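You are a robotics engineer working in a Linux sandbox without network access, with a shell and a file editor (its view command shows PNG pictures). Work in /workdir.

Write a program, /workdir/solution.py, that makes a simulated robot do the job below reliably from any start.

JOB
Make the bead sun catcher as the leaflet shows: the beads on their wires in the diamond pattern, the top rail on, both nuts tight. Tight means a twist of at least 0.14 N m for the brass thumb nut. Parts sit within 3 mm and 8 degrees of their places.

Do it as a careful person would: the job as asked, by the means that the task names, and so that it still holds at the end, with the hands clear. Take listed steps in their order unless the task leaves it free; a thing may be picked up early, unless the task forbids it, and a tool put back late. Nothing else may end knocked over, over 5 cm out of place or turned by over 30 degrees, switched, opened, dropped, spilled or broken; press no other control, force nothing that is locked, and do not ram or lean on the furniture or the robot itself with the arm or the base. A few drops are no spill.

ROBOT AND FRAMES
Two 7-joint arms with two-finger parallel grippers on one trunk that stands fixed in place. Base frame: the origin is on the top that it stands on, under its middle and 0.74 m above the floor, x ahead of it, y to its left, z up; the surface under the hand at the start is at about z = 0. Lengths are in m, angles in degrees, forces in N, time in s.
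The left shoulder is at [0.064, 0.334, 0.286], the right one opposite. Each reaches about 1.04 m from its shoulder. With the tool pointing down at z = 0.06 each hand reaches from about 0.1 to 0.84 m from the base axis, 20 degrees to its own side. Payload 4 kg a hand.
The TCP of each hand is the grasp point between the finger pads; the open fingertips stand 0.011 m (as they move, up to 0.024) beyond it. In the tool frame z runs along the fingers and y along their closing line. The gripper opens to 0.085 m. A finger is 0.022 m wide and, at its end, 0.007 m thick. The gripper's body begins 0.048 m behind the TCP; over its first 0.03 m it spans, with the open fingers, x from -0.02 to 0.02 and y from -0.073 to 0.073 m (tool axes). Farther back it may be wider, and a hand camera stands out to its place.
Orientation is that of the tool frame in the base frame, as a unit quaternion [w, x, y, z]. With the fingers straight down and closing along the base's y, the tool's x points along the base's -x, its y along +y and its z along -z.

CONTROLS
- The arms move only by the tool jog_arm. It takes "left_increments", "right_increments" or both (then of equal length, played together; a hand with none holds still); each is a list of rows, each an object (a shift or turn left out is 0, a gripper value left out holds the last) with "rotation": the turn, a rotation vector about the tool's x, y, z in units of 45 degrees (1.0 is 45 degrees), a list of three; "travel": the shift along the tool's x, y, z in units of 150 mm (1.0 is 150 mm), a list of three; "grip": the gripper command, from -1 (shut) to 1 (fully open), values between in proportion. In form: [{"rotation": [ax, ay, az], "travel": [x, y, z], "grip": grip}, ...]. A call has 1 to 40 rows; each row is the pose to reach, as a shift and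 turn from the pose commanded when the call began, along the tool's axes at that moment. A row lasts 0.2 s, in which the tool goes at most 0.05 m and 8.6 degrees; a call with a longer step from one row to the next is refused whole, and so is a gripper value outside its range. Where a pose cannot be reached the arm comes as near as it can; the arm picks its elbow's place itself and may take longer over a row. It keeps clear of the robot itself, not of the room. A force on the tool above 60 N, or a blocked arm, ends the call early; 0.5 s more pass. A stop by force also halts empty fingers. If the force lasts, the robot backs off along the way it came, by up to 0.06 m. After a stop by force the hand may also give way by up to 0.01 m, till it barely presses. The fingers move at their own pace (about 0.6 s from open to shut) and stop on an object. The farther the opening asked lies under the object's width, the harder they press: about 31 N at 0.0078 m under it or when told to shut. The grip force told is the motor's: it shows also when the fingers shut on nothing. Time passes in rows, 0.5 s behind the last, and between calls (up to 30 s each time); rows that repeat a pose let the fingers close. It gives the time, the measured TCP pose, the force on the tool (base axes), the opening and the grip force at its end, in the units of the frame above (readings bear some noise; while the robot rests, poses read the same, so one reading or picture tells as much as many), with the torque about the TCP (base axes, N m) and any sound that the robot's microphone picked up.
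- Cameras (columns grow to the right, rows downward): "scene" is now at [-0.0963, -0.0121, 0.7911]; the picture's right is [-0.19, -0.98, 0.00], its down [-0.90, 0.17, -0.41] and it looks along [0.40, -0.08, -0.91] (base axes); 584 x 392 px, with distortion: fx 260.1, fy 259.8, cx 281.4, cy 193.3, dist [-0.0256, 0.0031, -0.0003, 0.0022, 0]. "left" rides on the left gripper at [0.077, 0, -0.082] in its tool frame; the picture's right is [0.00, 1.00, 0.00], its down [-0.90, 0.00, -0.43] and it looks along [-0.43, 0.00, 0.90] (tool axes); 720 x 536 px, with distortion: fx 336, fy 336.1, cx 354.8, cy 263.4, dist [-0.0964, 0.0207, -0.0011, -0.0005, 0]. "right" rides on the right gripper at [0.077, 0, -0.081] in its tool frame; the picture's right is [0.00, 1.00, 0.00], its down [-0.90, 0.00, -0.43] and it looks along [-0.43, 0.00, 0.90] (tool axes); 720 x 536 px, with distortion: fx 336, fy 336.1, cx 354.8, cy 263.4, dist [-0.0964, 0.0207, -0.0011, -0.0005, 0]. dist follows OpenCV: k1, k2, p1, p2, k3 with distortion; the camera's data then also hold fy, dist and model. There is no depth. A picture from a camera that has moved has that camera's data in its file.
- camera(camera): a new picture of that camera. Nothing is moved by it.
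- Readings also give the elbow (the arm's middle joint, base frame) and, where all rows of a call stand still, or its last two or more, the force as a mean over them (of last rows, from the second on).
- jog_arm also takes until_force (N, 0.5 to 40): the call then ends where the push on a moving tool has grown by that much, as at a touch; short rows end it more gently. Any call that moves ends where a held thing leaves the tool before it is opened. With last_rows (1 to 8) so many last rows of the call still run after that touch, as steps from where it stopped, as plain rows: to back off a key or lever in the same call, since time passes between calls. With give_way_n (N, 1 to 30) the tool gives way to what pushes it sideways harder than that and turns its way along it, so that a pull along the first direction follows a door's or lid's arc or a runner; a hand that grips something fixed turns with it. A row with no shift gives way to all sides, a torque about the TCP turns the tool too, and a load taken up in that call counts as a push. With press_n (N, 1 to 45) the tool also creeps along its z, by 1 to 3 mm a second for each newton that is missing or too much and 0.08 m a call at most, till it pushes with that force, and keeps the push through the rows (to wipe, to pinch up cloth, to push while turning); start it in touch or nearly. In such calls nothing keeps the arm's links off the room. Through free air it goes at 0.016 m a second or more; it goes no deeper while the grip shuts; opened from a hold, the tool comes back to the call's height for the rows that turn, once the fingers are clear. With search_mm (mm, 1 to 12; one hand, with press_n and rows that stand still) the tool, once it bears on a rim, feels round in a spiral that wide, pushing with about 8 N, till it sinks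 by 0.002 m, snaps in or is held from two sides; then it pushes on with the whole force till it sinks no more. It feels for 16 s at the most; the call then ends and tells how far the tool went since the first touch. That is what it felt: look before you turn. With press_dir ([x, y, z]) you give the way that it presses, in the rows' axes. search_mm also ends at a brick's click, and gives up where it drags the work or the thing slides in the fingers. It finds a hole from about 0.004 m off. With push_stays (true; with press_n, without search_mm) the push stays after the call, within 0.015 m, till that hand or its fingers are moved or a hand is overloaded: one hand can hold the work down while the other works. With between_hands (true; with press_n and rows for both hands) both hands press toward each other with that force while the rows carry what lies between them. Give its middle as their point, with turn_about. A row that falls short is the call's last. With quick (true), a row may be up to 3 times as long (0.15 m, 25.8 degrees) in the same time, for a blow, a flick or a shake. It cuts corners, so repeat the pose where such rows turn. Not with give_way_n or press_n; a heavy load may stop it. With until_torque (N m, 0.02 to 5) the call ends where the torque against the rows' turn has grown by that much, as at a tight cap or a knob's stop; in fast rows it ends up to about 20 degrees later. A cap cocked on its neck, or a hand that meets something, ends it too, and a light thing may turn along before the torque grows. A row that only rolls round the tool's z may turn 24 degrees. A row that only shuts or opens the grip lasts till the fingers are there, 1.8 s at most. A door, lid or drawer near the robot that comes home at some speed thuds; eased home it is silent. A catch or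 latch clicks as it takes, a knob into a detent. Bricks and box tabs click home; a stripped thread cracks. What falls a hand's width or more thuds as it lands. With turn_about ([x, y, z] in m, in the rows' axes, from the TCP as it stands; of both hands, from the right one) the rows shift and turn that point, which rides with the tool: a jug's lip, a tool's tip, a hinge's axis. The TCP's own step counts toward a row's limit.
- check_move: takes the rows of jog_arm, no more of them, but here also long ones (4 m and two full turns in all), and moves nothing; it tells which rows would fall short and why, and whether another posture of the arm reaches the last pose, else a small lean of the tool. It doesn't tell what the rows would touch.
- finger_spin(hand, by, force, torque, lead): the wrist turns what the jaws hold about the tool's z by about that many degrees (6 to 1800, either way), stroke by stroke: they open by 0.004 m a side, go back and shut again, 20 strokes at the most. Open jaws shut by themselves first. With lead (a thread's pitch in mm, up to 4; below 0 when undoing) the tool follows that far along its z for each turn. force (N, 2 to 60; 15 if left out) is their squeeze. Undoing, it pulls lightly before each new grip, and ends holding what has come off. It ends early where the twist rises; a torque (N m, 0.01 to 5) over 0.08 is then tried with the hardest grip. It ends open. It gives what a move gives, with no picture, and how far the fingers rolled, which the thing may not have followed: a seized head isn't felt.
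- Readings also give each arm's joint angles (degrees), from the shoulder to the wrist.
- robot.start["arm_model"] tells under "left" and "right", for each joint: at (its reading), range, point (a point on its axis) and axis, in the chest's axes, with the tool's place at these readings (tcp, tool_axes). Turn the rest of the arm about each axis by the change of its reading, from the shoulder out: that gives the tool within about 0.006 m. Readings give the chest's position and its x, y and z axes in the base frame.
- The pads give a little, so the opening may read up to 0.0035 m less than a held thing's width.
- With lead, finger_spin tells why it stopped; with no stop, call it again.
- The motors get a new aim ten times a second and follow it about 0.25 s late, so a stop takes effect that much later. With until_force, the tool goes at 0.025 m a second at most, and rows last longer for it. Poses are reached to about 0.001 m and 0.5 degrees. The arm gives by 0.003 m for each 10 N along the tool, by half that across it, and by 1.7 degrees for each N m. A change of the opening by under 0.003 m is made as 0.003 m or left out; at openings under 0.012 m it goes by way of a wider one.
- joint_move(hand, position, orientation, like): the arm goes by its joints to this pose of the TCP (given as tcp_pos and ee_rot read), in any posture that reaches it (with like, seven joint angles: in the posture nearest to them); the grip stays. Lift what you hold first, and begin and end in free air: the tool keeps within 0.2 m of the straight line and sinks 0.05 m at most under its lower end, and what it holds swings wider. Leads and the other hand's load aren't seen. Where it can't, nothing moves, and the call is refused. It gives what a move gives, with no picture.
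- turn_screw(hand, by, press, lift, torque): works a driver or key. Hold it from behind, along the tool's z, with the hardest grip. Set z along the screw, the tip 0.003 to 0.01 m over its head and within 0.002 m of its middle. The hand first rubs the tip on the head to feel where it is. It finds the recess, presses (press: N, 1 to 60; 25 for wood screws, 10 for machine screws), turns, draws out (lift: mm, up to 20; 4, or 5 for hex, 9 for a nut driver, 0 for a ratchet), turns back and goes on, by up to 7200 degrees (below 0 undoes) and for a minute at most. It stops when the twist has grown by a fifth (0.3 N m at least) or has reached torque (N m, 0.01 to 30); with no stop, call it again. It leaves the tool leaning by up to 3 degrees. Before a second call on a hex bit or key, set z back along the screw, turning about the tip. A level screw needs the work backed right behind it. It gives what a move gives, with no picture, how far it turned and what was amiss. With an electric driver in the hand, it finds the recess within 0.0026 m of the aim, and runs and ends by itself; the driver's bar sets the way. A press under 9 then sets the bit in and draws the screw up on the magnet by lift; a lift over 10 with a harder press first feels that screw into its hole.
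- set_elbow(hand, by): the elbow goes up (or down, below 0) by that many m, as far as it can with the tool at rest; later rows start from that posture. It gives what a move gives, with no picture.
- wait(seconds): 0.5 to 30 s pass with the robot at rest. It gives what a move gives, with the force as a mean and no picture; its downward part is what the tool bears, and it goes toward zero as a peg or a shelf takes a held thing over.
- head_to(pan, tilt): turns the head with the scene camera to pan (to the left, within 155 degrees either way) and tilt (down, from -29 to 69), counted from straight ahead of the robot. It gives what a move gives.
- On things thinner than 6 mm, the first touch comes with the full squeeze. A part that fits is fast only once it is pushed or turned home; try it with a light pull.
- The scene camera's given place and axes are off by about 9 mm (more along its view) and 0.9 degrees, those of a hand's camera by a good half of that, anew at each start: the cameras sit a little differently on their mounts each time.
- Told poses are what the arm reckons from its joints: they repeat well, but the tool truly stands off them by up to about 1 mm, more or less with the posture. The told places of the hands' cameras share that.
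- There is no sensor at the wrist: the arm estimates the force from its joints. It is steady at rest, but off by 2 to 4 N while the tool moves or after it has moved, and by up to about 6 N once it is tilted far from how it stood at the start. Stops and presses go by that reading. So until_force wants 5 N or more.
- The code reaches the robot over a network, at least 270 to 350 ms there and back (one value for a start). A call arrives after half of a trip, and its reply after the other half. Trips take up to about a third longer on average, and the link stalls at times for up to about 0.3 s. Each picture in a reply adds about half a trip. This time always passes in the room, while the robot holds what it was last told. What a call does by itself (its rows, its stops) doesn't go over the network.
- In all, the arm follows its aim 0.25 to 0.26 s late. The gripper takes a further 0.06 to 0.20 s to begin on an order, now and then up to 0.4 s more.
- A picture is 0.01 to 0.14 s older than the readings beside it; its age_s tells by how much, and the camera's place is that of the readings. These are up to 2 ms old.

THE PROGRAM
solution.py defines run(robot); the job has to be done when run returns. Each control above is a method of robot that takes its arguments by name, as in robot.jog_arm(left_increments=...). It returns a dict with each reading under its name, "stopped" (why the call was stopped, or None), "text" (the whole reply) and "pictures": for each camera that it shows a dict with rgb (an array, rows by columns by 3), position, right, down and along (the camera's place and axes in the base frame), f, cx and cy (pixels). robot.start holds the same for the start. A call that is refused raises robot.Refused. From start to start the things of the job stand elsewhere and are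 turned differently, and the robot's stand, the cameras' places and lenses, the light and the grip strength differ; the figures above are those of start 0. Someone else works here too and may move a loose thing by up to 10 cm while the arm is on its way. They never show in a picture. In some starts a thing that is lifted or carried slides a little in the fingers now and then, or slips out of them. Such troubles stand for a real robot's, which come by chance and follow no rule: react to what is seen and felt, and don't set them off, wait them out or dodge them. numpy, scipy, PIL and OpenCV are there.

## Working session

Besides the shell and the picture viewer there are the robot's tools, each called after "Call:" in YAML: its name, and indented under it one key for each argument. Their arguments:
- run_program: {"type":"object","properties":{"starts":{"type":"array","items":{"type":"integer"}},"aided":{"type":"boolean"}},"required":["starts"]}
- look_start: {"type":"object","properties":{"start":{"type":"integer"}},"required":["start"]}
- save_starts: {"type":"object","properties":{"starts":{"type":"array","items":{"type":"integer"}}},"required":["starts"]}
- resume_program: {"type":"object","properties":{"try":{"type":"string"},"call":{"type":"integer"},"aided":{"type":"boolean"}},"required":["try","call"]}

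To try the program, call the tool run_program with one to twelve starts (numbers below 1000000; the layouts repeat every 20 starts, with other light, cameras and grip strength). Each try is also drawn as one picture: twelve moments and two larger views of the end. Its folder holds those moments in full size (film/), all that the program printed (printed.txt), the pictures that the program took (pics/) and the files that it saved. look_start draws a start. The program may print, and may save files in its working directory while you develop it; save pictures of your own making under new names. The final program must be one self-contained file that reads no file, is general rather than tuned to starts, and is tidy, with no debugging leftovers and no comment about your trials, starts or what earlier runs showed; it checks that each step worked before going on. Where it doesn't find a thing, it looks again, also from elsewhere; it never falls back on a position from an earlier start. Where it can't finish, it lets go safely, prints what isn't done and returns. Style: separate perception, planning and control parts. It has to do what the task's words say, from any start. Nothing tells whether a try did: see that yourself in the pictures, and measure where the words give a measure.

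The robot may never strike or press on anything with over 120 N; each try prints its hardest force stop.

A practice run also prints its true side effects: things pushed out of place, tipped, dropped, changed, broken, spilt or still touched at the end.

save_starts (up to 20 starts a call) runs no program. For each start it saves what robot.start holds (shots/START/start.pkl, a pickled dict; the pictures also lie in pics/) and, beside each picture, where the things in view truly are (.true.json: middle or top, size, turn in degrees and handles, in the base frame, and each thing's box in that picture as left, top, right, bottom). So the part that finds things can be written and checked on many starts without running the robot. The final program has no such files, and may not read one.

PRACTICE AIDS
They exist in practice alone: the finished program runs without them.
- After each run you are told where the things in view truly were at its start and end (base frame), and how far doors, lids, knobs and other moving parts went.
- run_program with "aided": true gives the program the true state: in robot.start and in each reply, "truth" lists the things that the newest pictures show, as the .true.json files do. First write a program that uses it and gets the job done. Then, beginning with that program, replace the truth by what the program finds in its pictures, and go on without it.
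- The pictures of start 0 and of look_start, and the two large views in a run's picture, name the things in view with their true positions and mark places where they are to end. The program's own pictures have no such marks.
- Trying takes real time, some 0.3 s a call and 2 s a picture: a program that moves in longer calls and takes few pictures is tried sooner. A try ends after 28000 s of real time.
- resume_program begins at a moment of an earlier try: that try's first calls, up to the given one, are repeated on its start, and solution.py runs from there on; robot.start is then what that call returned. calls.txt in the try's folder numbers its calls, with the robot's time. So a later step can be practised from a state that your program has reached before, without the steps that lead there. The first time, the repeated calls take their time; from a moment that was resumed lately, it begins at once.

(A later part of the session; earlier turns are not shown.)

Call:
run_program:
  starts: [0,1,2,3,4,5,6,7,8,9,10,11]
  aided: true

```text
start 0: the program ran to its end; ended at 42 s after 19 calls; force stops 0; side effects: none; picture: runs/005_start0/film.png
truly, at the start (base frame, m): sun catcher base middle [0.305, -0.087, 0.068], turned 88.0 degrees; blue resin bead middle [0.145, -0.051, 0.021], turned 98.0 degrees; white resin bead middle [0.261, 0.281, 0.011], turned 89.0 degrees; red resin bead middle [0.29, -0.349, 0.021], turned 58.0 degrees; white resin bead middle [0.247, 0.217, 0.021], turned 135.0 degrees; blue resin bead middle [0.176, 0.137, 0.021], turned -26.0 degrees; red resin bead middle [0.393, 0.279, 0.011], turned -29.0 degrees; yellow resin bead middle [0.396, -0.212, 0.021], turned 139.0 degrees; red resin bead middle [0.093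, 0.196, 0.011], turned -52.0 degrees; white resin bead middle [0.336, -0.247, 0.021], turned 70.0 degrees; blue resin bead middle [0.246, 0.117, 0.021], turned 102.0 degrees; white resin bead middle [0.234, -0.273, 0.021], turned -11.0 degrees; red resin bead middle [0.381, 0.162, 0.021], turned 23.0 degrees; white resin bead middle [0.412, -0.404, 0.011], turned -96.0 degrees; blue resin bead middle [0.345, 0.258, 0.021], turned 105.0 degrees; pale top rail middle [0.088, -0.012, 0.006], turned 89.0 degrees
truly, at the end (base frame, m): sun catcher base middle [0.305, -0.087, 0.068], turned 88.0 degrees; blue resin bead middle [0.145, -0.051, 0.021], turned 98.0 degrees; white resin bead middle [0.261, 0.281, 0.011], turned 89.0 degrees; red resin bead middle [0.29, -0.349, 0.021], turned 58.0 degrees; white resin bead middle [0.247, 0.217, 0.021], turned 135.0 degrees; blue resin bead middle [0.176, 0.137, 0.021], turned -26.0 degrees; red resin bead middle [0.393, 0.279, 0.011], turned -29.0 degrees; yellow resin bead middle [0.396, -0.212, 0.021], turned 139.0 degrees; red resin bead middle [0.093, 0.196, 0.011], turned -52.0 degrees; white resin bead middle [0.336, -0.247, 0.021], turned 70.0 degrees; blue resin bead middle [0.246, 0.117, 0.021], turned 102.0 degrees; white resin bead middle [0.234, -0.273, 0.021], turned -11.0 degrees; red resin bead middle [0.381, 0.162, 0.021], turned 23.0 degrees; white resin bead middle [0.412, -0.404, 0.011], turned -96.0 degrees; blue resin bead middle [0.345, 0.258, 0.021], turned 105.0 degrees; pale top rail middle [0.088, -0.012, 0.006], turned 89.0 degrees

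start 1: the program ran to its end; ended at 33 s after 19 calls; force stops 0; side effects: none; picture: runs/005_start1/film.png
truly, at the start (base frame, m): sun catcher base middle [0.443, 0.053, 0.068], turned -83.0 degrees; blue resin bead middle [0.163, 0.03, 0.011], turned 79.0 degrees; white resin bead middle [0.453, 0.246, 0.021], turned 151.0 degrees; red resin bead middle [0.304, -0.036, 0.021], turned -59.0 degrees; white resin bead middle [0.424, 0.329, 0.021], turned -95.0 degrees; blue resin bead middle [0.167, 0.167, 0.011], turned 44.0 degrees; white resin bead middle [0.245, -0.174, 0.021], turned -103.0 degrees; red resin bead middle [0.229, 0.245, 0.021], turned -11.0 degrees; yellow resin bead middle [0.408, -0.119, 0.021], turned -78.0 degrees; red resin bead middle [0.285, 0.177, 0.021], turned -138.0 degrees; white resin bead middle [0.347, -0.091, 0.021], turned -96.0 degrees; blue resin bead middle [0.349, 0.38, 0.011], turned -49.0 degrees; white resin bead middle [0.273, -0.288, 0.011], turned 115.0 degrees; red resin bead middle [0.291, 0.094, 0.021], turned 125.0 degrees; white resin bead middle [0.287, -0.223, 0.021], turned -90.0 degrees; blue resin bead middle [0.168, 0.355, 0.011], turned 1.0 degrees
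truly, at the end (base frame, m): sun catcher base middle [0.443, 0.053, 0.068], turned -83.0 degrees; blue resin bead middle [0.163, 0.03, 0.011], turned 79.0 degrees; white resin bead middle [0.453, 0.246, 0.021], turned 151.0 degrees; red resin bead middle [0.304, -0.036, 0.021], turned -59.0 degrees; white resin bead middle [0.424, 0.329, 0.021], turned -95.0 degrees; blue resin bead middle [0.167, 0.167, 0.011], turned 44.0 degrees; white resin bead middle [0.245, -0.174, 0.021], turned -103.0 degrees; red resin bead middle [0.229, 0.245, 0.021], turned -11.0 degrees; yellow resin bead middle [0.408, -0.119, 0.021], turned -78.0 degrees; red resin bead middle [0.285, 0.177, 0.021], turned -138.0 degrees; white resin bead middle [0.347, -0.091, 0.021], turned -96.0 degrees; blue resin bead middle [0.349, 0.38, 0.011], turned -49.0 degrees; white resin bead middle [0.273, -0.288, 0.011], turned 115.0 degrees; red resin bead middle [0.291, 0.094, 0.021], turned 125.0 degrees; white resin bead middle [0.287, -0.223, 0.021], turned -90.0 degrees; blue resin bead middle [0.168, 0.355, 0.011], turned 1.0 degrees

start 2: the program ran to its end; ended at 33 s after 19 calls; force stops 0; side effects: none; picture: runs/005_start2/film.png
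truly, at the start (base frame, m): sun catcher base middle [0.35, -0.043, 0.068], turned -90.0 degrees; blue resin bead middle [0.136, -0.327, 0.011], turned 4.0 degrees; white resin bead middle [0.271, 0.065, 0.021], turned 45.0 degrees; red resin bead middle [0.301, -0.253, 0.021], turned 73.0 degrees; white resin bead middle [0.346, 0.12, 0.021], turned -16.0 degrees; blue resin bead middle [0.287, 0.281, 0.011], turned 174.0 degrees; white resin bead middle [0.144, -0.299, 0.011], turned -169.0 degrees; red resin bead middle [0.483, 0.168, 0.011], turned 91.0 degrees; yellow resin bead middle [0.508, -0.347, 0.011], turned 59.0 degrees; red resin bead middle [0.156, 0.19, 0.012], turned 89.0 degrees; white resin bead middle [0.495, -0.292, 0.011], turned 117.0 degrees; blue resin bead middle [0.395, 0.138, 0.021], turned 70.0 degrees; white resin bead middle [0.197, -0.186, 0.021], turned -118.0 degrees; red resin bead middle [0.488, 0.112, 0.012], turned 113.0 degrees; white resin bead middle [0.334, -0.368, 0.011], turned -131.0 degrees; blue resin bead middle [0.277, 0.013, 0.021], turned 132.0 degrees
truly, at the end (base frame, m): sun catcher base middle [0.35, -0.043, 0.068], turned -90.0 degrees; blue resin bead middle [0.136, -0.327, 0.011], turned 4.0 degrees; white resin bead middle [0.271, 0.065, 0.021], turned 45.0 degrees; red resin bead middle [0.301, -0.253, 0.021], turned 73.0 degrees; white resin bead middle [0.346, 0.12, 0.021], turned -16.0 degrees; blue resin bead middle [0.287, 0.281, 0.011], turned 174.0 degrees; white resin bead middle [0.144, -0.299, 0.011], turned -169.0 degrees; red resin bead middle [0.483, 0.168, 0.011], turned 91.0 degrees; yellow resin bead middle [0.508, -0.347, 0.011], turned 59.0 degrees; red resin bead middle [0.156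, 0.19, 0.012], turned 89.0 degrees; white resin bead middle [0.495, -0.292, 0.011], turned 117.0 degrees; blue resin bead middle [0.395, 0.138, 0.021], turned 70.0 degrees; white resin bead middle [0.197, -0.186, 0.021], turned -118.0 degrees; red resin bead middle [0.488, 0.112, 0.012], turned 113.0 degrees; white resin bead middle [0.334, -0.368, 0.011], turned -131.0 degrees; blue resin bead middle [0.277, 0.013, 0.021], turned 132.0 degrees

start 3: the program ran to its end; ended at 32 s after 19 calls; force stops 0; side effects: none; picture: runs/005_start3/film.png
truly, at the start (base frame, m): sun catcher base middle [0.35, 0.007, 0.068], turned -90.0 degrees; blue resin bead middle [0.225, -0.345, 0.011], turned -88.0 degrees; white resin bead middle [0.243, 0.226, 0.021], turned 85.0 degrees; red resin bead middle [0.36, -0.302, 0.021], turned 124.0 degrees; white resin bead middle [0.326, 0.236, 0.021], turned 134.0 degrees; blue resin bead middle [0.289, 0.189, 0.021], turned 92.0 degrees; white resin bead middle [0.285, -0.086, 0.021], turned -55.0 degrees; red resin bead middle [0.176, 0.248, 0.011], turned -59.0 degrees; yellow resin bead middle [0.414, 0.032, 0.021], turned -63.0 degrees; red resin bead middle [0.462, 0.177, 0.021], turned 100.0 degrees; white resin bead middle [0.449, -0.128, 0.021], turned -19.0 degrees; blue resin bead middle [0.418, 0.21, 0.021], turned -71.0 degrees; white resin bead middle [0.141, -0.265, 0.011], turned -76.0 degrees; red resin bead middle [0.158, 0.158, 0.012], turned 160.0 degrees; white resin bead middle [0.311, -0.284, 0.021], turned 17.0 degrees; blue resin bead middle [0.33, 0.159, 0.021], turned 84.0 degrees
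truly, at the end (base frame, m): sun catcher base middle [0.35, 0.007, 0.068], turned -90.0 degrees; blue resin bead middle [0.225, -0.345, 0.011], turned -88.0 degrees; white resin bead middle [0.243, 0.226, 0.021], turned 85.0 degrees; red resin bead middle [0.36, -0.302, 0.021], turned 124.0 degrees; white resin bead middle [0.326, 0.236, 0.021], turned 134.0 degrees; blue resin bead middle [0.289, 0.189, 0.021], turned 92.0 degrees; white resin bead middle [0.285, -0.086, 0.021], turned -55.0 degrees; red resin bead middle [0.176, 0.248, 0.011], turned -59.0 degrees; yellow resin bead middle [0.414, 0.032, 0.021], turned -63.0 degrees; red resin bead middle [0.462, 0.177, 0.021], turned 100.0 degrees; white resin bead middle [0.449, -0.128, 0.021], turned -19.0 degrees; blue resin bead middle [0.418, 0.21, 0.021], turned -71.0 degrees; white resin bead middle [0.141, -0.265, 0.011], turned -76.0 degrees; red resin bead middle [0.158, 0.158, 0.012], turned 160.0 degrees; white resin bead middle [0.311, -0.284, 0.021], turned 17.0 degrees; blue resin bead middle [0.33, 0.159, 0.021], turned 84.0 degrees

start 4: the program ran to its end; ended at 31 s after 19 calls; force stops 0; side effects: none; picture: runs/005_start4/film.png
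truly, at the start (base frame, m): sun catcher base middle [0.35, 0.007, 0.068], turned -90.0 degrees; blue resin bead middle [0.165, -0.108, 0.011], turned 54.0 degrees; white resin bead middle [0.487, 0.287, 0.012], turned 100.0 degrees; red resin bead middle [0.287, -0.217, 0.021], turned -90.0 degrees; white resin bead middle [0.399, 0.337, 0.012], turned -3.0 degrees; blue resin bead middle [0.169, 0.315, 0.012], turned 92.0 degrees; white resin bead middle [0.144, -0.211, 0.011], turned -149.0 degrees; red resin bead middle [0.483, 0.221, 0.011], turned 93.0 degrees; yellow resin bead middle [0.354, -0.257, 0.021], turned -17.0 degrees; red resin bead middle [0.382, 0.208, 0.021], turned 10.0 degrees; white resin bead middle [0.512, -0.088, 0.011], turned 84.0 degrees; blue resin bead middle [0.297, 0.178, 0.021], turned 28.0 degrees; white resin bead middle [0.144, -0.276, 0.011], turned -64.0 degrees; red resin bead middle [0.194, 0.266, 0.021], turned 6.0 degrees; white resin bead middle [0.315, -0.316, 0.011], turned 137.0 degrees; blue resin bead middle [0.432, 0.157, 0.021], turned 102.0 degrees
truly, at the end (base frame, m): sun catcher base middle [0.35, 0.007, 0.068], turned -90.0 degrees; blue resin bead middle [0.165, -0.108, 0.011], turned 54.0 degrees; white resin bead middle [0.487, 0.287, 0.012], turned 100.0 degrees; red resin bead middle [0.287, -0.217, 0.021], turned -90.0 degrees; white resin bead middle [0.399, 0.337, 0.012], turned -3.0 degrees; blue resin bead middle [0.169, 0.315, 0.012], turned 92.0 degrees; white resin bead middle [0.144, -0.211, 0.011], turned -149.0 degrees; red resin bead middle [0.483, 0.221, 0.011], turned 93.0 degrees; yellow resin bead middle [0.354, -0.257, 0.021], turned -17.0 degrees; red resin bead middle [0.382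, 0.208, 0.021], turned 10.0 degrees; white resin bead middle [0.512, -0.088, 0.011], turned 84.0 degrees; blue resin bead middle [0.297, 0.178, 0.021], turned 28.0 degrees; white resin bead middle [0.144, -0.276, 0.011], turned -64.0 degrees; red resin bead middle [0.194, 0.266, 0.021], turned 6.0 degrees; white resin bead middle [0.315, -0.316, 0.011], turned 137.0 degrees; blue resin bead middle [0.432, 0.157, 0.021], turned 102.0 degrees

start 5: the program ran to its end; ended at 33 s after 19 calls; force stops 0; side effects: none; picture: runs/005_start5/film.png
truly, at the start (base frame, m): sun catcher base middle [0.372, -0.089, 0.068], turned 89.0 degrees; white resin bead middle [0.193, 0.048, 0.021], turned -122.0 degrees; red resin bead middle [0.287, -0.317, 0.021], turned -90.0 degrees; white resin bead middle [0.47, 0.231, 0.011], turned -72.0 degrees; blue resin bead middle [0.27, 0.073, 0.021], turned -170.0 degrees; white resin bead middle [0.23, -0.442, 0.011], turned 35.0 degrees; red resin bead middle [0.411, 0.237, 0.012], turned -179.0 degrees; yellow resin bead middle [0.501, -0.066, 0.012], turned -86.0 degrees; red resin bead middle [0.425, 0.094, 0.021], turned -94.0 degrees; white resin bead middle [0.461, -0.225, 0.021], turned 8.0 degrees; blue resin bead middle [0.251, 0.026, 0.021], turned 135.0 degrees; white resin bead middle [0.192, -0.279, 0.021], turned 145.0 degrees; red resin bead middle [0.189, 0.239, 0.012], turned -176.0 degrees; white resin bead middle [0.326, -0.246, 0.021], turned 95.0 degrees; blue resin bead middle [0.387, 0.111, 0.021], turned 97.0 degrees; pale top rail middle [0.174, -0.142, 0.014], turned 114.0 degrees
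truly, at the end (base frame, m): sun catcher base middle [0.372, -0.089, 0.068], turned 89.0 degrees; blue resin bead middle [0.137, -0.407, 0.011], turned 1.0 degrees; white resin bead middle [0.193, 0.048, 0.021], turned -122.0 degrees; red resin bead middle [0.287, -0.317, 0.021], turned -90.0 degrees; white resin bead middle [0.47, 0.231, 0.011], turned -72.0 degrees; blue resin bead middle [0.27, 0.073, 0.021], turned -170.0 degrees; white resin bead middle [0.23, -0.442, 0.011], turned 35.0 degrees; red resin bead middle [0.411, 0.237, 0.012], turned -179.0 degrees; yellow resin bead middle [0.501, -0.066, 0.012], turned -86.0 degrees; red resin bead middle [0.425, 0.094, 0.021], turned -94.0 degrees; white resin bead middle [0.461, -0.225, 0.021], turned 8.0 degrees; blue resin bead middle [0.251, 0.026, 0.021], turned 135.0 degrees; white resin bead middle [0.192, -0.279, 0.021], turned 145.0 degrees; red resin bead middle [0.189, 0.239, 0.012], turned -176.0 degrees; white resin bead middle [0.326, -0.246, 0.021], turned 95.0 degrees; blue resin bead middle [0.387, 0.111, 0.021], turned 97.0 degrees

start 6: the program ran to its end; ended at 41 s after 19 calls; force stops 0; side effects: none; picture: runs/005_start6/film.png
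truly, at the start (base frame, m): sun catcher base middle [0.35, 0.007, 0.068], turned -90.0 degrees; blue resin bead middle [0.142, -0.203, 0.011], turned -39.0 degrees; white resin bead middle [0.395, 0.264, 0.021], turned -39.0 degrees; red resin bead middle [0.382, -0.349, 0.011], turned 57.0 degrees; white resin bead middle [0.169, 0.197, 0.012], turned 50.0 degrees; blue resin bead middle [0.355, 0.331, 0.011], turned -133.0 degrees; white resin bead middle [0.238, 0.001, 0.021], turned -180.0 degrees; red resin bead middle [0.44, 0.279, 0.021], turned 103.0 degrees; yellow resin bead middle [0.454, -0.186, 0.021], turned 102.0 degrees; red resin bead middle [0.207, 0.144, 0.021], turned 110.0 degrees; white resin bead middle [0.484, -0.264, 0.012], turned 69.0 degrees; blue resin bead middle [0.426, 0.178, 0.021], turned 113.0 degrees; white resin bead middle [0.141, -0.293, 0.011], turned 84.0 degrees; red resin bead middle [0.33, 0.19, 0.021], turned -178.0 degrees; white resin bead middle [0.485, -0.316, 0.011], turned 57.0 degrees; blue resin bead middle [0.228, 0.304, 0.021], turned 110.0 degrees
truly, at the end (base frame, m): sun catcher base middle [0.35, 0.007, 0.068], turned -90.0 degrees; blue resin bead middle [0.142, -0.203, 0.011], turned -39.0 degrees; white resin bead middle [0.395, 0.264, 0.021], turned -39.0 degrees; red resin bead middle [0.382, -0.349, 0.011], turned 57.0 degrees; white resin bead middle [0.169, 0.197, 0.012], turned 50.0 degrees; blue resin bead middle [0.355, 0.331, 0.011], turned -133.0 degrees; white resin bead middle [0.238, 0.001, 0.021], turned -180.0 degrees; red resin bead middle [0.44, 0.279, 0.021], turned 103.0 degrees; yellow resin bead middle [0.454, -0.186, 0.021], turned 102.0 degrees; red resin bead middle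 [0.207, 0.144, 0.021], turned 110.0 degrees; white resin bead middle [0.484, -0.264, 0.012], turned 69.0 degrees; blue resin bead middle [0.426, 0.178, 0.021], turned 113.0 degrees; white resin bead middle [0.141, -0.293, 0.011], turned 84.0 degrees; red resin bead middle [0.33, 0.19, 0.021], turned -178.0 degrees; blue resin bead middle [0.228, 0.304, 0.021], turned 110.0 degrees; pale top rail middle [0.17, -0.021, 0.006], turned 91.0 degrees

start 7: the program ran to its end; ended at 30 s after 19 calls; force stops 0; side effects: none; picture: runs/005_start7/film.png
truly, at the start (base frame, m): sun catcher base middle [0.35, 0.007, 0.068], turned -90.0 degrees; blue resin bead middle [0.175, -0.288, 0.011], turned 71.0 degrees; white resin bead middle [0.237, 0.123, 0.021], turned 47.0 degrees; red resin bead middle [0.291, -0.326, 0.012], turned -174.0 degrees; white resin bead middle [0.323, 0.244, 0.021], turned 21.0 degrees; blue resin bead middle [0.463, 0.305, 0.021], turned 35.0 degrees; white resin bead middle [0.214, -0.207, 0.021], turned -162.0 degrees; red resin bead middle [0.175, 0.132, 0.011], turned -105.0 degrees; yellow resin bead middle [0.423, 0.052, 0.021], turned -76.0 degrees; red resin bead middle [0.417, 0.275, 0.021], turned -130.0 degrees; white resin bead middle [0.361, -0.234, 0.021], turned 89.0 degrees; blue resin bead middle [0.461, 0.201, 0.021], turned -178.0 degrees; white resin bead middle [0.235, -0.354, 0.011], turned 80.0 degrees; red resin bead middle [0.255, 0.273, 0.021], turned -50.0 degrees; white resin bead middle [0.373, -0.321, 0.011], turned 152.0 degrees; blue resin bead middle [0.178, 0.189, 0.011], turned 163.0 degrees
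truly, at the end (base frame, m): sun catcher base middle [0.35, 0.007, 0.068], turned -90.0 degrees; blue resin bead middle [0.175, -0.288, 0.011], turned 71.0 degrees; white resin bead middle [0.237, 0.123, 0.021], turned 47.0 degrees; red resin bead middle [0.291, -0.326, 0.012], turned -174.0 degrees; white resin bead middle [0.323, 0.244, 0.021], turned 21.0 degrees; blue resin bead middle [0.463, 0.305, 0.021], turned 35.0 degrees; white resin bead middle [0.214, -0.207, 0.021], turned -162.0 degrees; red resin bead middle [0.175, 0.132, 0.011], turned -105.0 degrees; yellow resin bead middle [0.423, 0.052, 0.021], turned -76.0 degrees; red resin bead middle [0.417, 0.275, 0.021], turned -130.0 degrees; white resin bead middle [0.361, -0.234, 0.021], turned 89.0 degrees; blue resin bead middle [0.461, 0.201, 0.021], turned -178.0 degrees; white resin bead middle [0.235, -0.354, 0.011], turned 80.0 degrees; red resin bead middle [0.255, 0.273, 0.021], turned -50.0 degrees; white resin bead middle [0.373, -0.321, 0.011], turned 152.0 degrees; blue resin bead middle [0.178, 0.189, 0.011], turned 163.0 degrees

start 8: the program ran to its end; ended at 33 s after 19 calls; force stops 0; side effects: none; picture: runs/005_start8/film.png
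truly, at the start (base frame, m): sun catcher base middle [0.35, 0.007, 0.068], turned -90.0 degrees; blue resin bead middle [0.243, -0.116, 0.021], turned 23.0 degrees; white resin bead middle [0.254, 0.163, 0.021], turned -49.0 degrees; red resin bead middle [0.371, -0.298, 0.021], turned -41.0 degrees; white resin bead middle [0.436, 0.359, 0.011], turned -89.0 degrees; blue resin bead middle [0.318, 0.161, 0.021], turned -12.0 degrees; white resin bead middle [0.17, -0.133, 0.011], turned -115.0 degrees; red resin bead middle [0.366, 0.17, 0.021], turned -45.0 degrees; yellow resin bead middle [0.43, -0.177, 0.021], turned -43.0 degrees; red resin bead middle [0.143, 0.222, 0.011], turned -11.0 degrees; white resin bead middle [0.371, -0.187, 0.021], turned 34.0 degrees; blue resin bead middle [0.456, 0.158, 0.021], turned -72.0 degrees; white resin bead middle [0.172, -0.349, 0.011], turned 109.0 degrees; red resin bead middle [0.368, 0.331, 0.011], turned -90.0 degrees; white resin bead middle [0.31, -0.324, 0.012], turned -1.0 degrees; blue resin bead middle [0.294, 0.241, 0.021], turned 174.0 degrees
truly, at the end (base frame, m): sun catcher base middle [0.35, 0.007, 0.068], turned -90.0 degrees; blue resin bead middle [0.243, -0.116, 0.021], turned 23.0 degrees; white resin bead middle [0.254, 0.163, 0.021], turned -49.0 degrees; red resin bead middle [0.371, -0.298, 0.021], turned -41.0 degrees; white resin bead middle [0.436, 0.359, 0.011], turned -89.0 degrees; blue resin bead middle [0.318, 0.161, 0.021], turned -12.0 degrees; white resin bead middle [0.17, -0.133, 0.011], turned -115.0 degrees; red resin bead middle [0.366, 0.17, 0.021], turned -45.0 degrees; yellow resin bead middle [0.43, -0.177, 0.021], turned -43.0 degrees; red resin bead middle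 [0.143, 0.222, 0.011], turned -11.0 degrees; white resin bead middle [0.371, -0.187, 0.021], turned 34.0 degrees; blue resin bead middle [0.456, 0.158, 0.021], turned -72.0 degrees; white resin bead middle [0.172, -0.349, 0.011], turned 109.0 degrees; red resin bead middle [0.368, 0.331, 0.011], turned -90.0 degrees; white resin bead middle [0.31, -0.324, 0.012], turned -1.0 degrees; blue resin bead middle [0.294, 0.241, 0.021], turned 174.0 degrees

start 9: the program ran to its end; ended at 40 s after 19 calls; force stops 0; side effects: none; picture: runs/005_start9/film.png
truly, at the start (base frame, m): sun catcher base middle [0.35, -0.093, 0.068], turned -90.0 degrees; blue resin bead middle [0.25, -0.091, 0.021], turned 138.0 degrees; white resin bead middle [0.201, 0.064, 0.021], turned 154.0 degrees; red resin bead middle [0.438, -0.423, 0.012], turned -179.0 degrees; white resin bead middle [0.413, 0.239, 0.012], turned 1.0 degrees; blue resin bead middle [0.198, 0.257, 0.011], turned -111.0 degrees; red resin bead middle [0.286, 0.201, 0.021], turned 15.0 degrees; yellow resin bead middle [0.441, -0.115, 0.021], turned 83.0 degrees; red resin bead middle [0.269, 0.01, 0.021], turned -142.0 degrees; white resin bead middle [0.436, -0.22, 0.021], turned -19.0 degrees; blue resin bead middle [0.464, 0.122, 0.021], turned -100.0 degrees; white resin bead middle [0.172, -0.295, 0.011], turned 116.0 degrees; red resin bead middle [0.364, 0.121, 0.021], turned -58.0 degrees; white resin bead middle [0.329, -0.366, 0.021], turned -58.0 degrees; blue resin bead middle [0.196, 0.148, 0.021], turned 129.0 degrees; pale top rail middle [0.163, -0.138, 0.006], turned 85.0 degrees
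truly, at the end (base frame, m): sun catcher base middle [0.35, -0.093, 0.068], turned -90.0 degrees; blue resin bead middle [0.25, -0.091, 0.021], turned 138.0 degrees; white resin bead middle [0.201, 0.064, 0.021], turned 154.0 degrees; red resin bead middle [0.438, -0.423, 0.012], turned -179.0 degrees; white resin bead middle [0.413, 0.239, 0.012], turned 1.0 degrees; blue resin bead middle [0.198, 0.257, 0.011], turned -111.0 degrees; white resin bead middle [0.22, -0.4, 0.021], turned 94.0 degrees; red resin bead middle [0.286, 0.201, 0.021], turned 15.0 degrees; yellow resin bead middle [0.441, -0.115, 0.021], turned 83.0 degrees; red resin bead middle [0.269, 0.01, 0.021], turned -142.0 degrees; white resin bead middle [0.436, -0.22, 0.021], turned -19.0 degrees; blue resin bead middle [0.464, 0.122, 0.021], turned -100.0 degrees; white resin bead middle [0.172, -0.295, 0.011], turned 116.0 degrees; red resin bead middle [0.364, 0.121, 0.021], turned -58.0 degrees; white resin bead middle [0.329, -0.366, 0.021], turned -58.0 degrees; blue resin bead middle [0.196, 0.148, 0.021], turned 129.0 degrees

start 10: the program ran to its end; ended at 34 s after 19 calls; force stops 0; side effects: none; picture: runs/005_start10/film.png
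truly, at the start (base frame, m): sun catcher base middle [0.35, 0.107, 0.068], turned -90.0 degrees; blue resin bead middle [0.135, 0.044, 0.011], turned 33.0 degrees; red resin bead middle [0.311, -0.106, 0.021], turned -89.0 degrees; white resin bead middle [0.264, 0.233, 0.021], turned -47.0 degrees; blue resin bead middle [0.408, 0.278, 0.021], turned 149.0 degrees; white resin bead middle [0.249, 0.064, 0.021], turned 129.0 degrees; red resin bead middle [0.353, 0.322, 0.021], turned 138.0 degrees; yellow resin bead middle [0.424, -0.077, 0.021], turned -153.0 degrees; red resin bead middle [0.196, 0.172, 0.021], turned -70.0 degrees; white resin bead middle [0.37, -0.191, 0.021], turned -155.0 degrees; blue resin bead middle [0.279, 0.177, 0.021], turned -10.0 degrees; white resin bead middle [0.233, 0.012, 0.021], turned 127.0 degrees; red resin bead middle [0.148, 0.315, 0.011], turned 103.0 degrees; white resin bead middle [0.45, -0.22, 0.012], turned 55.0 degrees; blue resin bead middle [0.468, 0.259, 0.021], turned -9.0 degrees; pale top rail middle [0.138, -0.132, 0.011], turned -112.0 degrees
truly, at the end (base frame, m): sun catcher base middle [0.35, 0.107, 0.068], turned -90.0 degrees; blue resin bead middle [0.135, 0.044, 0.011], turned 33.0 degrees; white resin bead middle [0.185, 0.432, 0.011], turned -80.0 degrees; red resin bead middle [0.311, -0.106, 0.021], turned -89.0 degrees; white resin bead middle [0.264, 0.233, 0.021], turned -47.0 degrees; blue resin bead middle [0.408, 0.278, 0.021], turned 149.0 degrees; white resin bead middle [0.249, 0.064, 0.021], turned 129.0 degrees; red resin bead middle [0.353, 0.322, 0.021], turned 138.0 degrees; yellow resin bead middle [0.424, -0.077, 0.021], turned -153.0 degrees; red resin bead middle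 [0.196, 0.172, 0.021], turned -70.0 degrees; white resin bead middle [0.37, -0.191, 0.021], turned -155.0 degrees; blue resin bead middle [0.279, 0.177, 0.021], turned -10.0 degrees; white resin bead middle [0.233, 0.012, 0.021], turned 127.0 degrees; red resin bead middle [0.148, 0.315, 0.011], turned 103.0 degrees; white resin bead middle [0.45, -0.22, 0.012], turned 55.0 degrees; blue resin bead middle [0.468, 0.259, 0.021], turned -9.0 degrees

start 11: the program ran to its end; ended at 35 s after 19 calls; force stops 0; side effects: none; picture: runs/005_start11/film.png
truly, at the start (base frame, m): sun catcher base middle [0.35, 0.007, 0.068], turned -90.0 degrees; blue resin bead middle [0.165, -0.279, 0.011], turned 16.0 degrees; white resin bead middle [0.246, 0.232, 0.021], turned 173.0 degrees; red resin bead middle [0.332, -0.316, 0.011], turned 98.0 degrees; white resin bead middle [0.405, 0.235, 0.021], turned 67.0 degrees; blue resin bead middle [0.283, 0.092, 0.021], turned -98.0 degrees; white resin bead middle [0.156, -0.173, 0.011], turned -131.0 degrees; red resin bead middle [0.484, 0.181, 0.011], turned -178.0 degrees; yellow resin bead middle [0.339, -0.253, 0.021], turned 170.0 degrees; red resin bead middle [0.196, 0.09, 0.021], turned 42.0 degrees; white resin bead middle [0.458, -0.062, 0.021], turned -11.0 degrees; blue resin bead middle [0.287, 0.197, 0.021], turned -78.0 degrees; white resin bead middle [0.237, -0.16, 0.021], turned 160.0 degrees; red resin bead middle [0.339, 0.184, 0.021], turned -123.0 degrees; white resin bead middle [0.39, -0.349, 0.011], turned -118.0 degrees; blue resin bead middle [0.447, 0.308, 0.021], turned 74.0 degrees
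truly, at the end (base frame, m): sun catcher base middle [0.35, 0.007, 0.068], turned -90.0 degrees; blue resin bead middle [0.165, -0.279, 0.011], turned 16.0 degrees; white resin bead middle [0.246, 0.232, 0.021], turned 173.0 degrees; red resin bead middle [0.332, -0.316, 0.011], turned 98.0 degrees; white resin bead middle [0.405, 0.235, 0.021], turned 67.0 degrees; blue resin bead middle [0.283, 0.092, 0.021], turned -98.0 degrees; white resin bead middle [0.156, -0.173, 0.011], turned -131.0 degrees; red resin bead middle [0.484, 0.181, 0.011], turned -178.0 degrees; yellow resin bead middle [0.339, -0.253, 0.021], turned 170.0 degrees; red resin bead middle [0.196, 0.09, 0.021], turned 42.0 degrees; white resin bead middle [0.458, -0.062, 0.021], turned -11.0 degrees; blue resin bead middle [0.287, 0.197, 0.021], turned -78.0 degrees; white resin bead middle [0.237, -0.16, 0.021], turned 160.0 degrees; red resin bead middle [0.339, 0.184, 0.021], turned -123.0 degrees; white resin bead middle [0.39, -0.349, 0.011], turned -118.0 degrees; blue resin bead middle [0.447, 0.308, 0.021], turned 74.0 degrees
```

```bash
cd /workdir; grep -H '^T[01]' runs/005*/log.txt; cut -c1-150 runs/005_start9/log.txt;  cut -c1-150 runs/005_start0/log.txt | head -8
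```

```text
runs/005_start0/log.txt:T0 1798269556.0476444
runs/005_start0/log.txt:T1 1798269599.8218534
runs/005_start1/log.txt:T0 1798269552.7040992
runs/005_start1/log.txt:T1 1798269591.3021002
runs/005_start10/log.txt:T0 1798269580.629914
runs/005_start10/log.txt:T1 1798269618.7491474
runs/005_start11/log.txt:T0 1798269533.4589667
runs/005_start11/log.txt:T1 1798269575.4672952
runs/005_start2/log.txt:T0 1798269531.5865457
runs/005_start2/log.txt:T1 1798269569.5009031
runs/005_start3/log.txt:T0 1798269554.363769
runs/005_start3/log.txt:T1 1798269593.3201716
runs/005_start4/log.txt:T0 1798269556.4629328
runs/005_start4/log.txt:T1 1798269593.7017925
runs/005_start5/log.txt:T0 1798269576.366126
runs/005_start5/log.txt:T1 1798269614.4180305
runs/005_start6/log.txt:T0 1798269580.9245179
runs/005_start6/log.txt:T1 1798269622.8292542
runs/005_start7/log.txt:T0 1798269530.4787123
runs/005_start7/log.txt:T1 1798269567.1187243
runs/005_start8/log.txt:T0 1798269531.208468
runs/005_start8/log.txt:T1 1798269569.091446
runs/005_start9/log.txt:T0 1798269580.0443826
runs/005_start9/log.txt:T1 1798269620.219666
T0 1798269580.0443826
left [0.42, 0.22, 0.3, 180.0, 0.0] err [ 0.2 -0.4  0.1] 0.28 stop None J [3.5, 11.1, -16.2, 96.0, 3.2, 73.3, 159.5] F [-0.8, 0.0, 2.0] op 0.0851 0.1 c
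right [0.42, -0.22, 0.3, 180.0, 0.0] err [-0.3  0.1 -0.5] 0.2 stop None J [-112.9, -49.8, -70.7, 95.1, -47.3, 101.2, -140.4] F [-1.4, -0.2, -0.4] op 0
jm like [-12.  13. -37.  99.   8.  70.  63.]
left [0.42, 0.22, 0.28, -90.0, 0.0] err [-0.3  0.1 -0.4] 0.23 stop None J [-10.5, 14.2, -34.4, 98.1, 8.6, 70.5, 64.0] F [-0.7, 1.6, 1.7] op 0.0851 0.0
jm like [-12.  14. -35.  99.   8.  70.  65.]
right [0.42, -0.22, 0.28, 90.0, 0.0] err [0.4 0.  0.1] 0.2 stop None J [-11.9, 14.4, -35.9, 98.1, 8.7, 70.3, 63.7] F [-1.1, 0.2, 0.3] op 0.0851 0.1 cl
left [0.36, 0.35, 0.22, -90.0, 0.0] err [-0.3 -0.5  0.3] 0.26 stop None J [-28.9, 6.9, -27.6, 117.7, 4.0, 56.4, 89.2] F [0.6, 0.2, 0.1] op 0.0851 0.0 
right [0.36, -0.35, 0.22, 90.0, 0.0] err [ 0.1 -0.4  0.2] 0.2 stop None J [-30.7, 7.1, -29.1, 117.6, 4.0, 56.3, 89.3] F [-1.3, 1.8, 0.0] op 0.0851 0.0
left [0.4, 0.2, 0.24, 0.0, 0.0] err [ 0.2 -0.2  0. ] 0.28 stop None J [2.5, 13.5, -22.4, 105.4, 5.7, 62.4, -26.9] F [-0.1, 1.1, 1.6] op 0.0851 0.0 clk
right [0.4, -0.2, 0.24, 0.0, 0.0] err [0.  0.2 0. ] 0.28 stop None J [1.5, 13.6, -23.5, 105.4, 6.1, 62.4, -27.3] F [-0.4, 0.5, -0.3] op 0.0851 0.1 clk
left [0.3, 0.15, 0.21, 0.0, -15.0] err [0.  0.2 0.2] 0.26 stop None J [7.0, 17.8, -28.3, 109.3, -0.1, 67.3, -35.0] F [0.0, 0.6, 1.3] op 0.0851 0.0 clk
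right [0.3, -0.15, 0.21, 0.0, -15.0] err [-0.3 -0.2 -0.4] 0.24 stop None J [8.1, 17.6, -26.9, 109.5, -0.5, 67.1, -34.6] F [-0.6, 1.5, 1.3] op 0.0851 0
left [0.33, 0.2, 0.22, -90.0, 15.0] err [-0.2 -0.2  0.2] 0.24 stop None J [-43.3, 7.6, -58.0, 122.4, -10.7, 50.2, 82.4] F [-2.1, 0.1, 2.0] op 0.0851 0
right [0.33, -0.2, 0.22, 90.0, 15.0] err [-0.3  0.5  0.4] 0.38 stop None J [-42.3, 7.6, -56.7, 122.3, -11.1, 50.4, 82.8] F [-1.8, 2.2, -0.5] op 0.0851
left [0.32, 0.15, 0.22, -180.0, 0.0] err [ 0.2  0.  -0.3] 0.16 stop None J [-22.4, 21.3, -72.7, 114.6, 23.2, 60.8, 119.1] F [-0.7, 1.7, 1.3] op 0.0851
right [0.32, -0.15, 0.22, 180.0, 0.0] err [-0.3 -0.4 -0.1] 0.11 stop None J [-21.9, 20.6, -71.8, 114.7, 22.6, 60.5, 119.9] F [-0.7, 0.5, 0.1] op 0.085
T1 1798269620.219666
T0 1798269556.0476444
left [0.42, 0.22, 0.3, 180.0, 0.0] err [-0.1  0.2  0.4] 0.16 stop None J [20.7, 10.2, 4.8, 96.5, -0.9, 73.4, 164.2] F [0.7, 0.0, -0.9] op 0.0851 0.2 c
right [0.42, -0.22, 0.3, 180.0, 0.0] err [0.1 0.6 0.2] 0.38 stop None J [74.7, 23.1, 81.6, 98.0, -23.1, 79.3, -169.1] F [-0.4, -1.1, -0.3] op 0.0851 0
jm like [-12.  13. -37.  99.   8.  70.  63.]
left [0.42, 0.22, 0.28, -90.0, 0.0] err [0.1 0.2 0.2] 0.3 stop None J [-10.2, 14.2, -33.8, 98.0, 8.3, 70.5, 64.5] F [0.1, 0.7, -2.7] op 0.0851 0.1 clk
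jm like [-12.  13. -37.  99.   8.  70.  63.]
right [0.42, -0.22, 0.28, 90.0, 0.0] err [ 0.1  0.  -0.5] 0.2 stop None J [-10.1, 14.0, -33.8, 98.4, 8.3, 70.1, 64.2] F [-0.1, -0.8, 1.3] op 0.0851 0.
left [0.36, 0.35, 0.22, -90.0, 0.0] err [-0.3  0.3  0.2] 0.23 stop None J [-28.5, 6.9, -26.9, 117.6, 3.8, 56.5, 89.8] F [0.5, -1.6, -1.8] op 0.0851 0.
```

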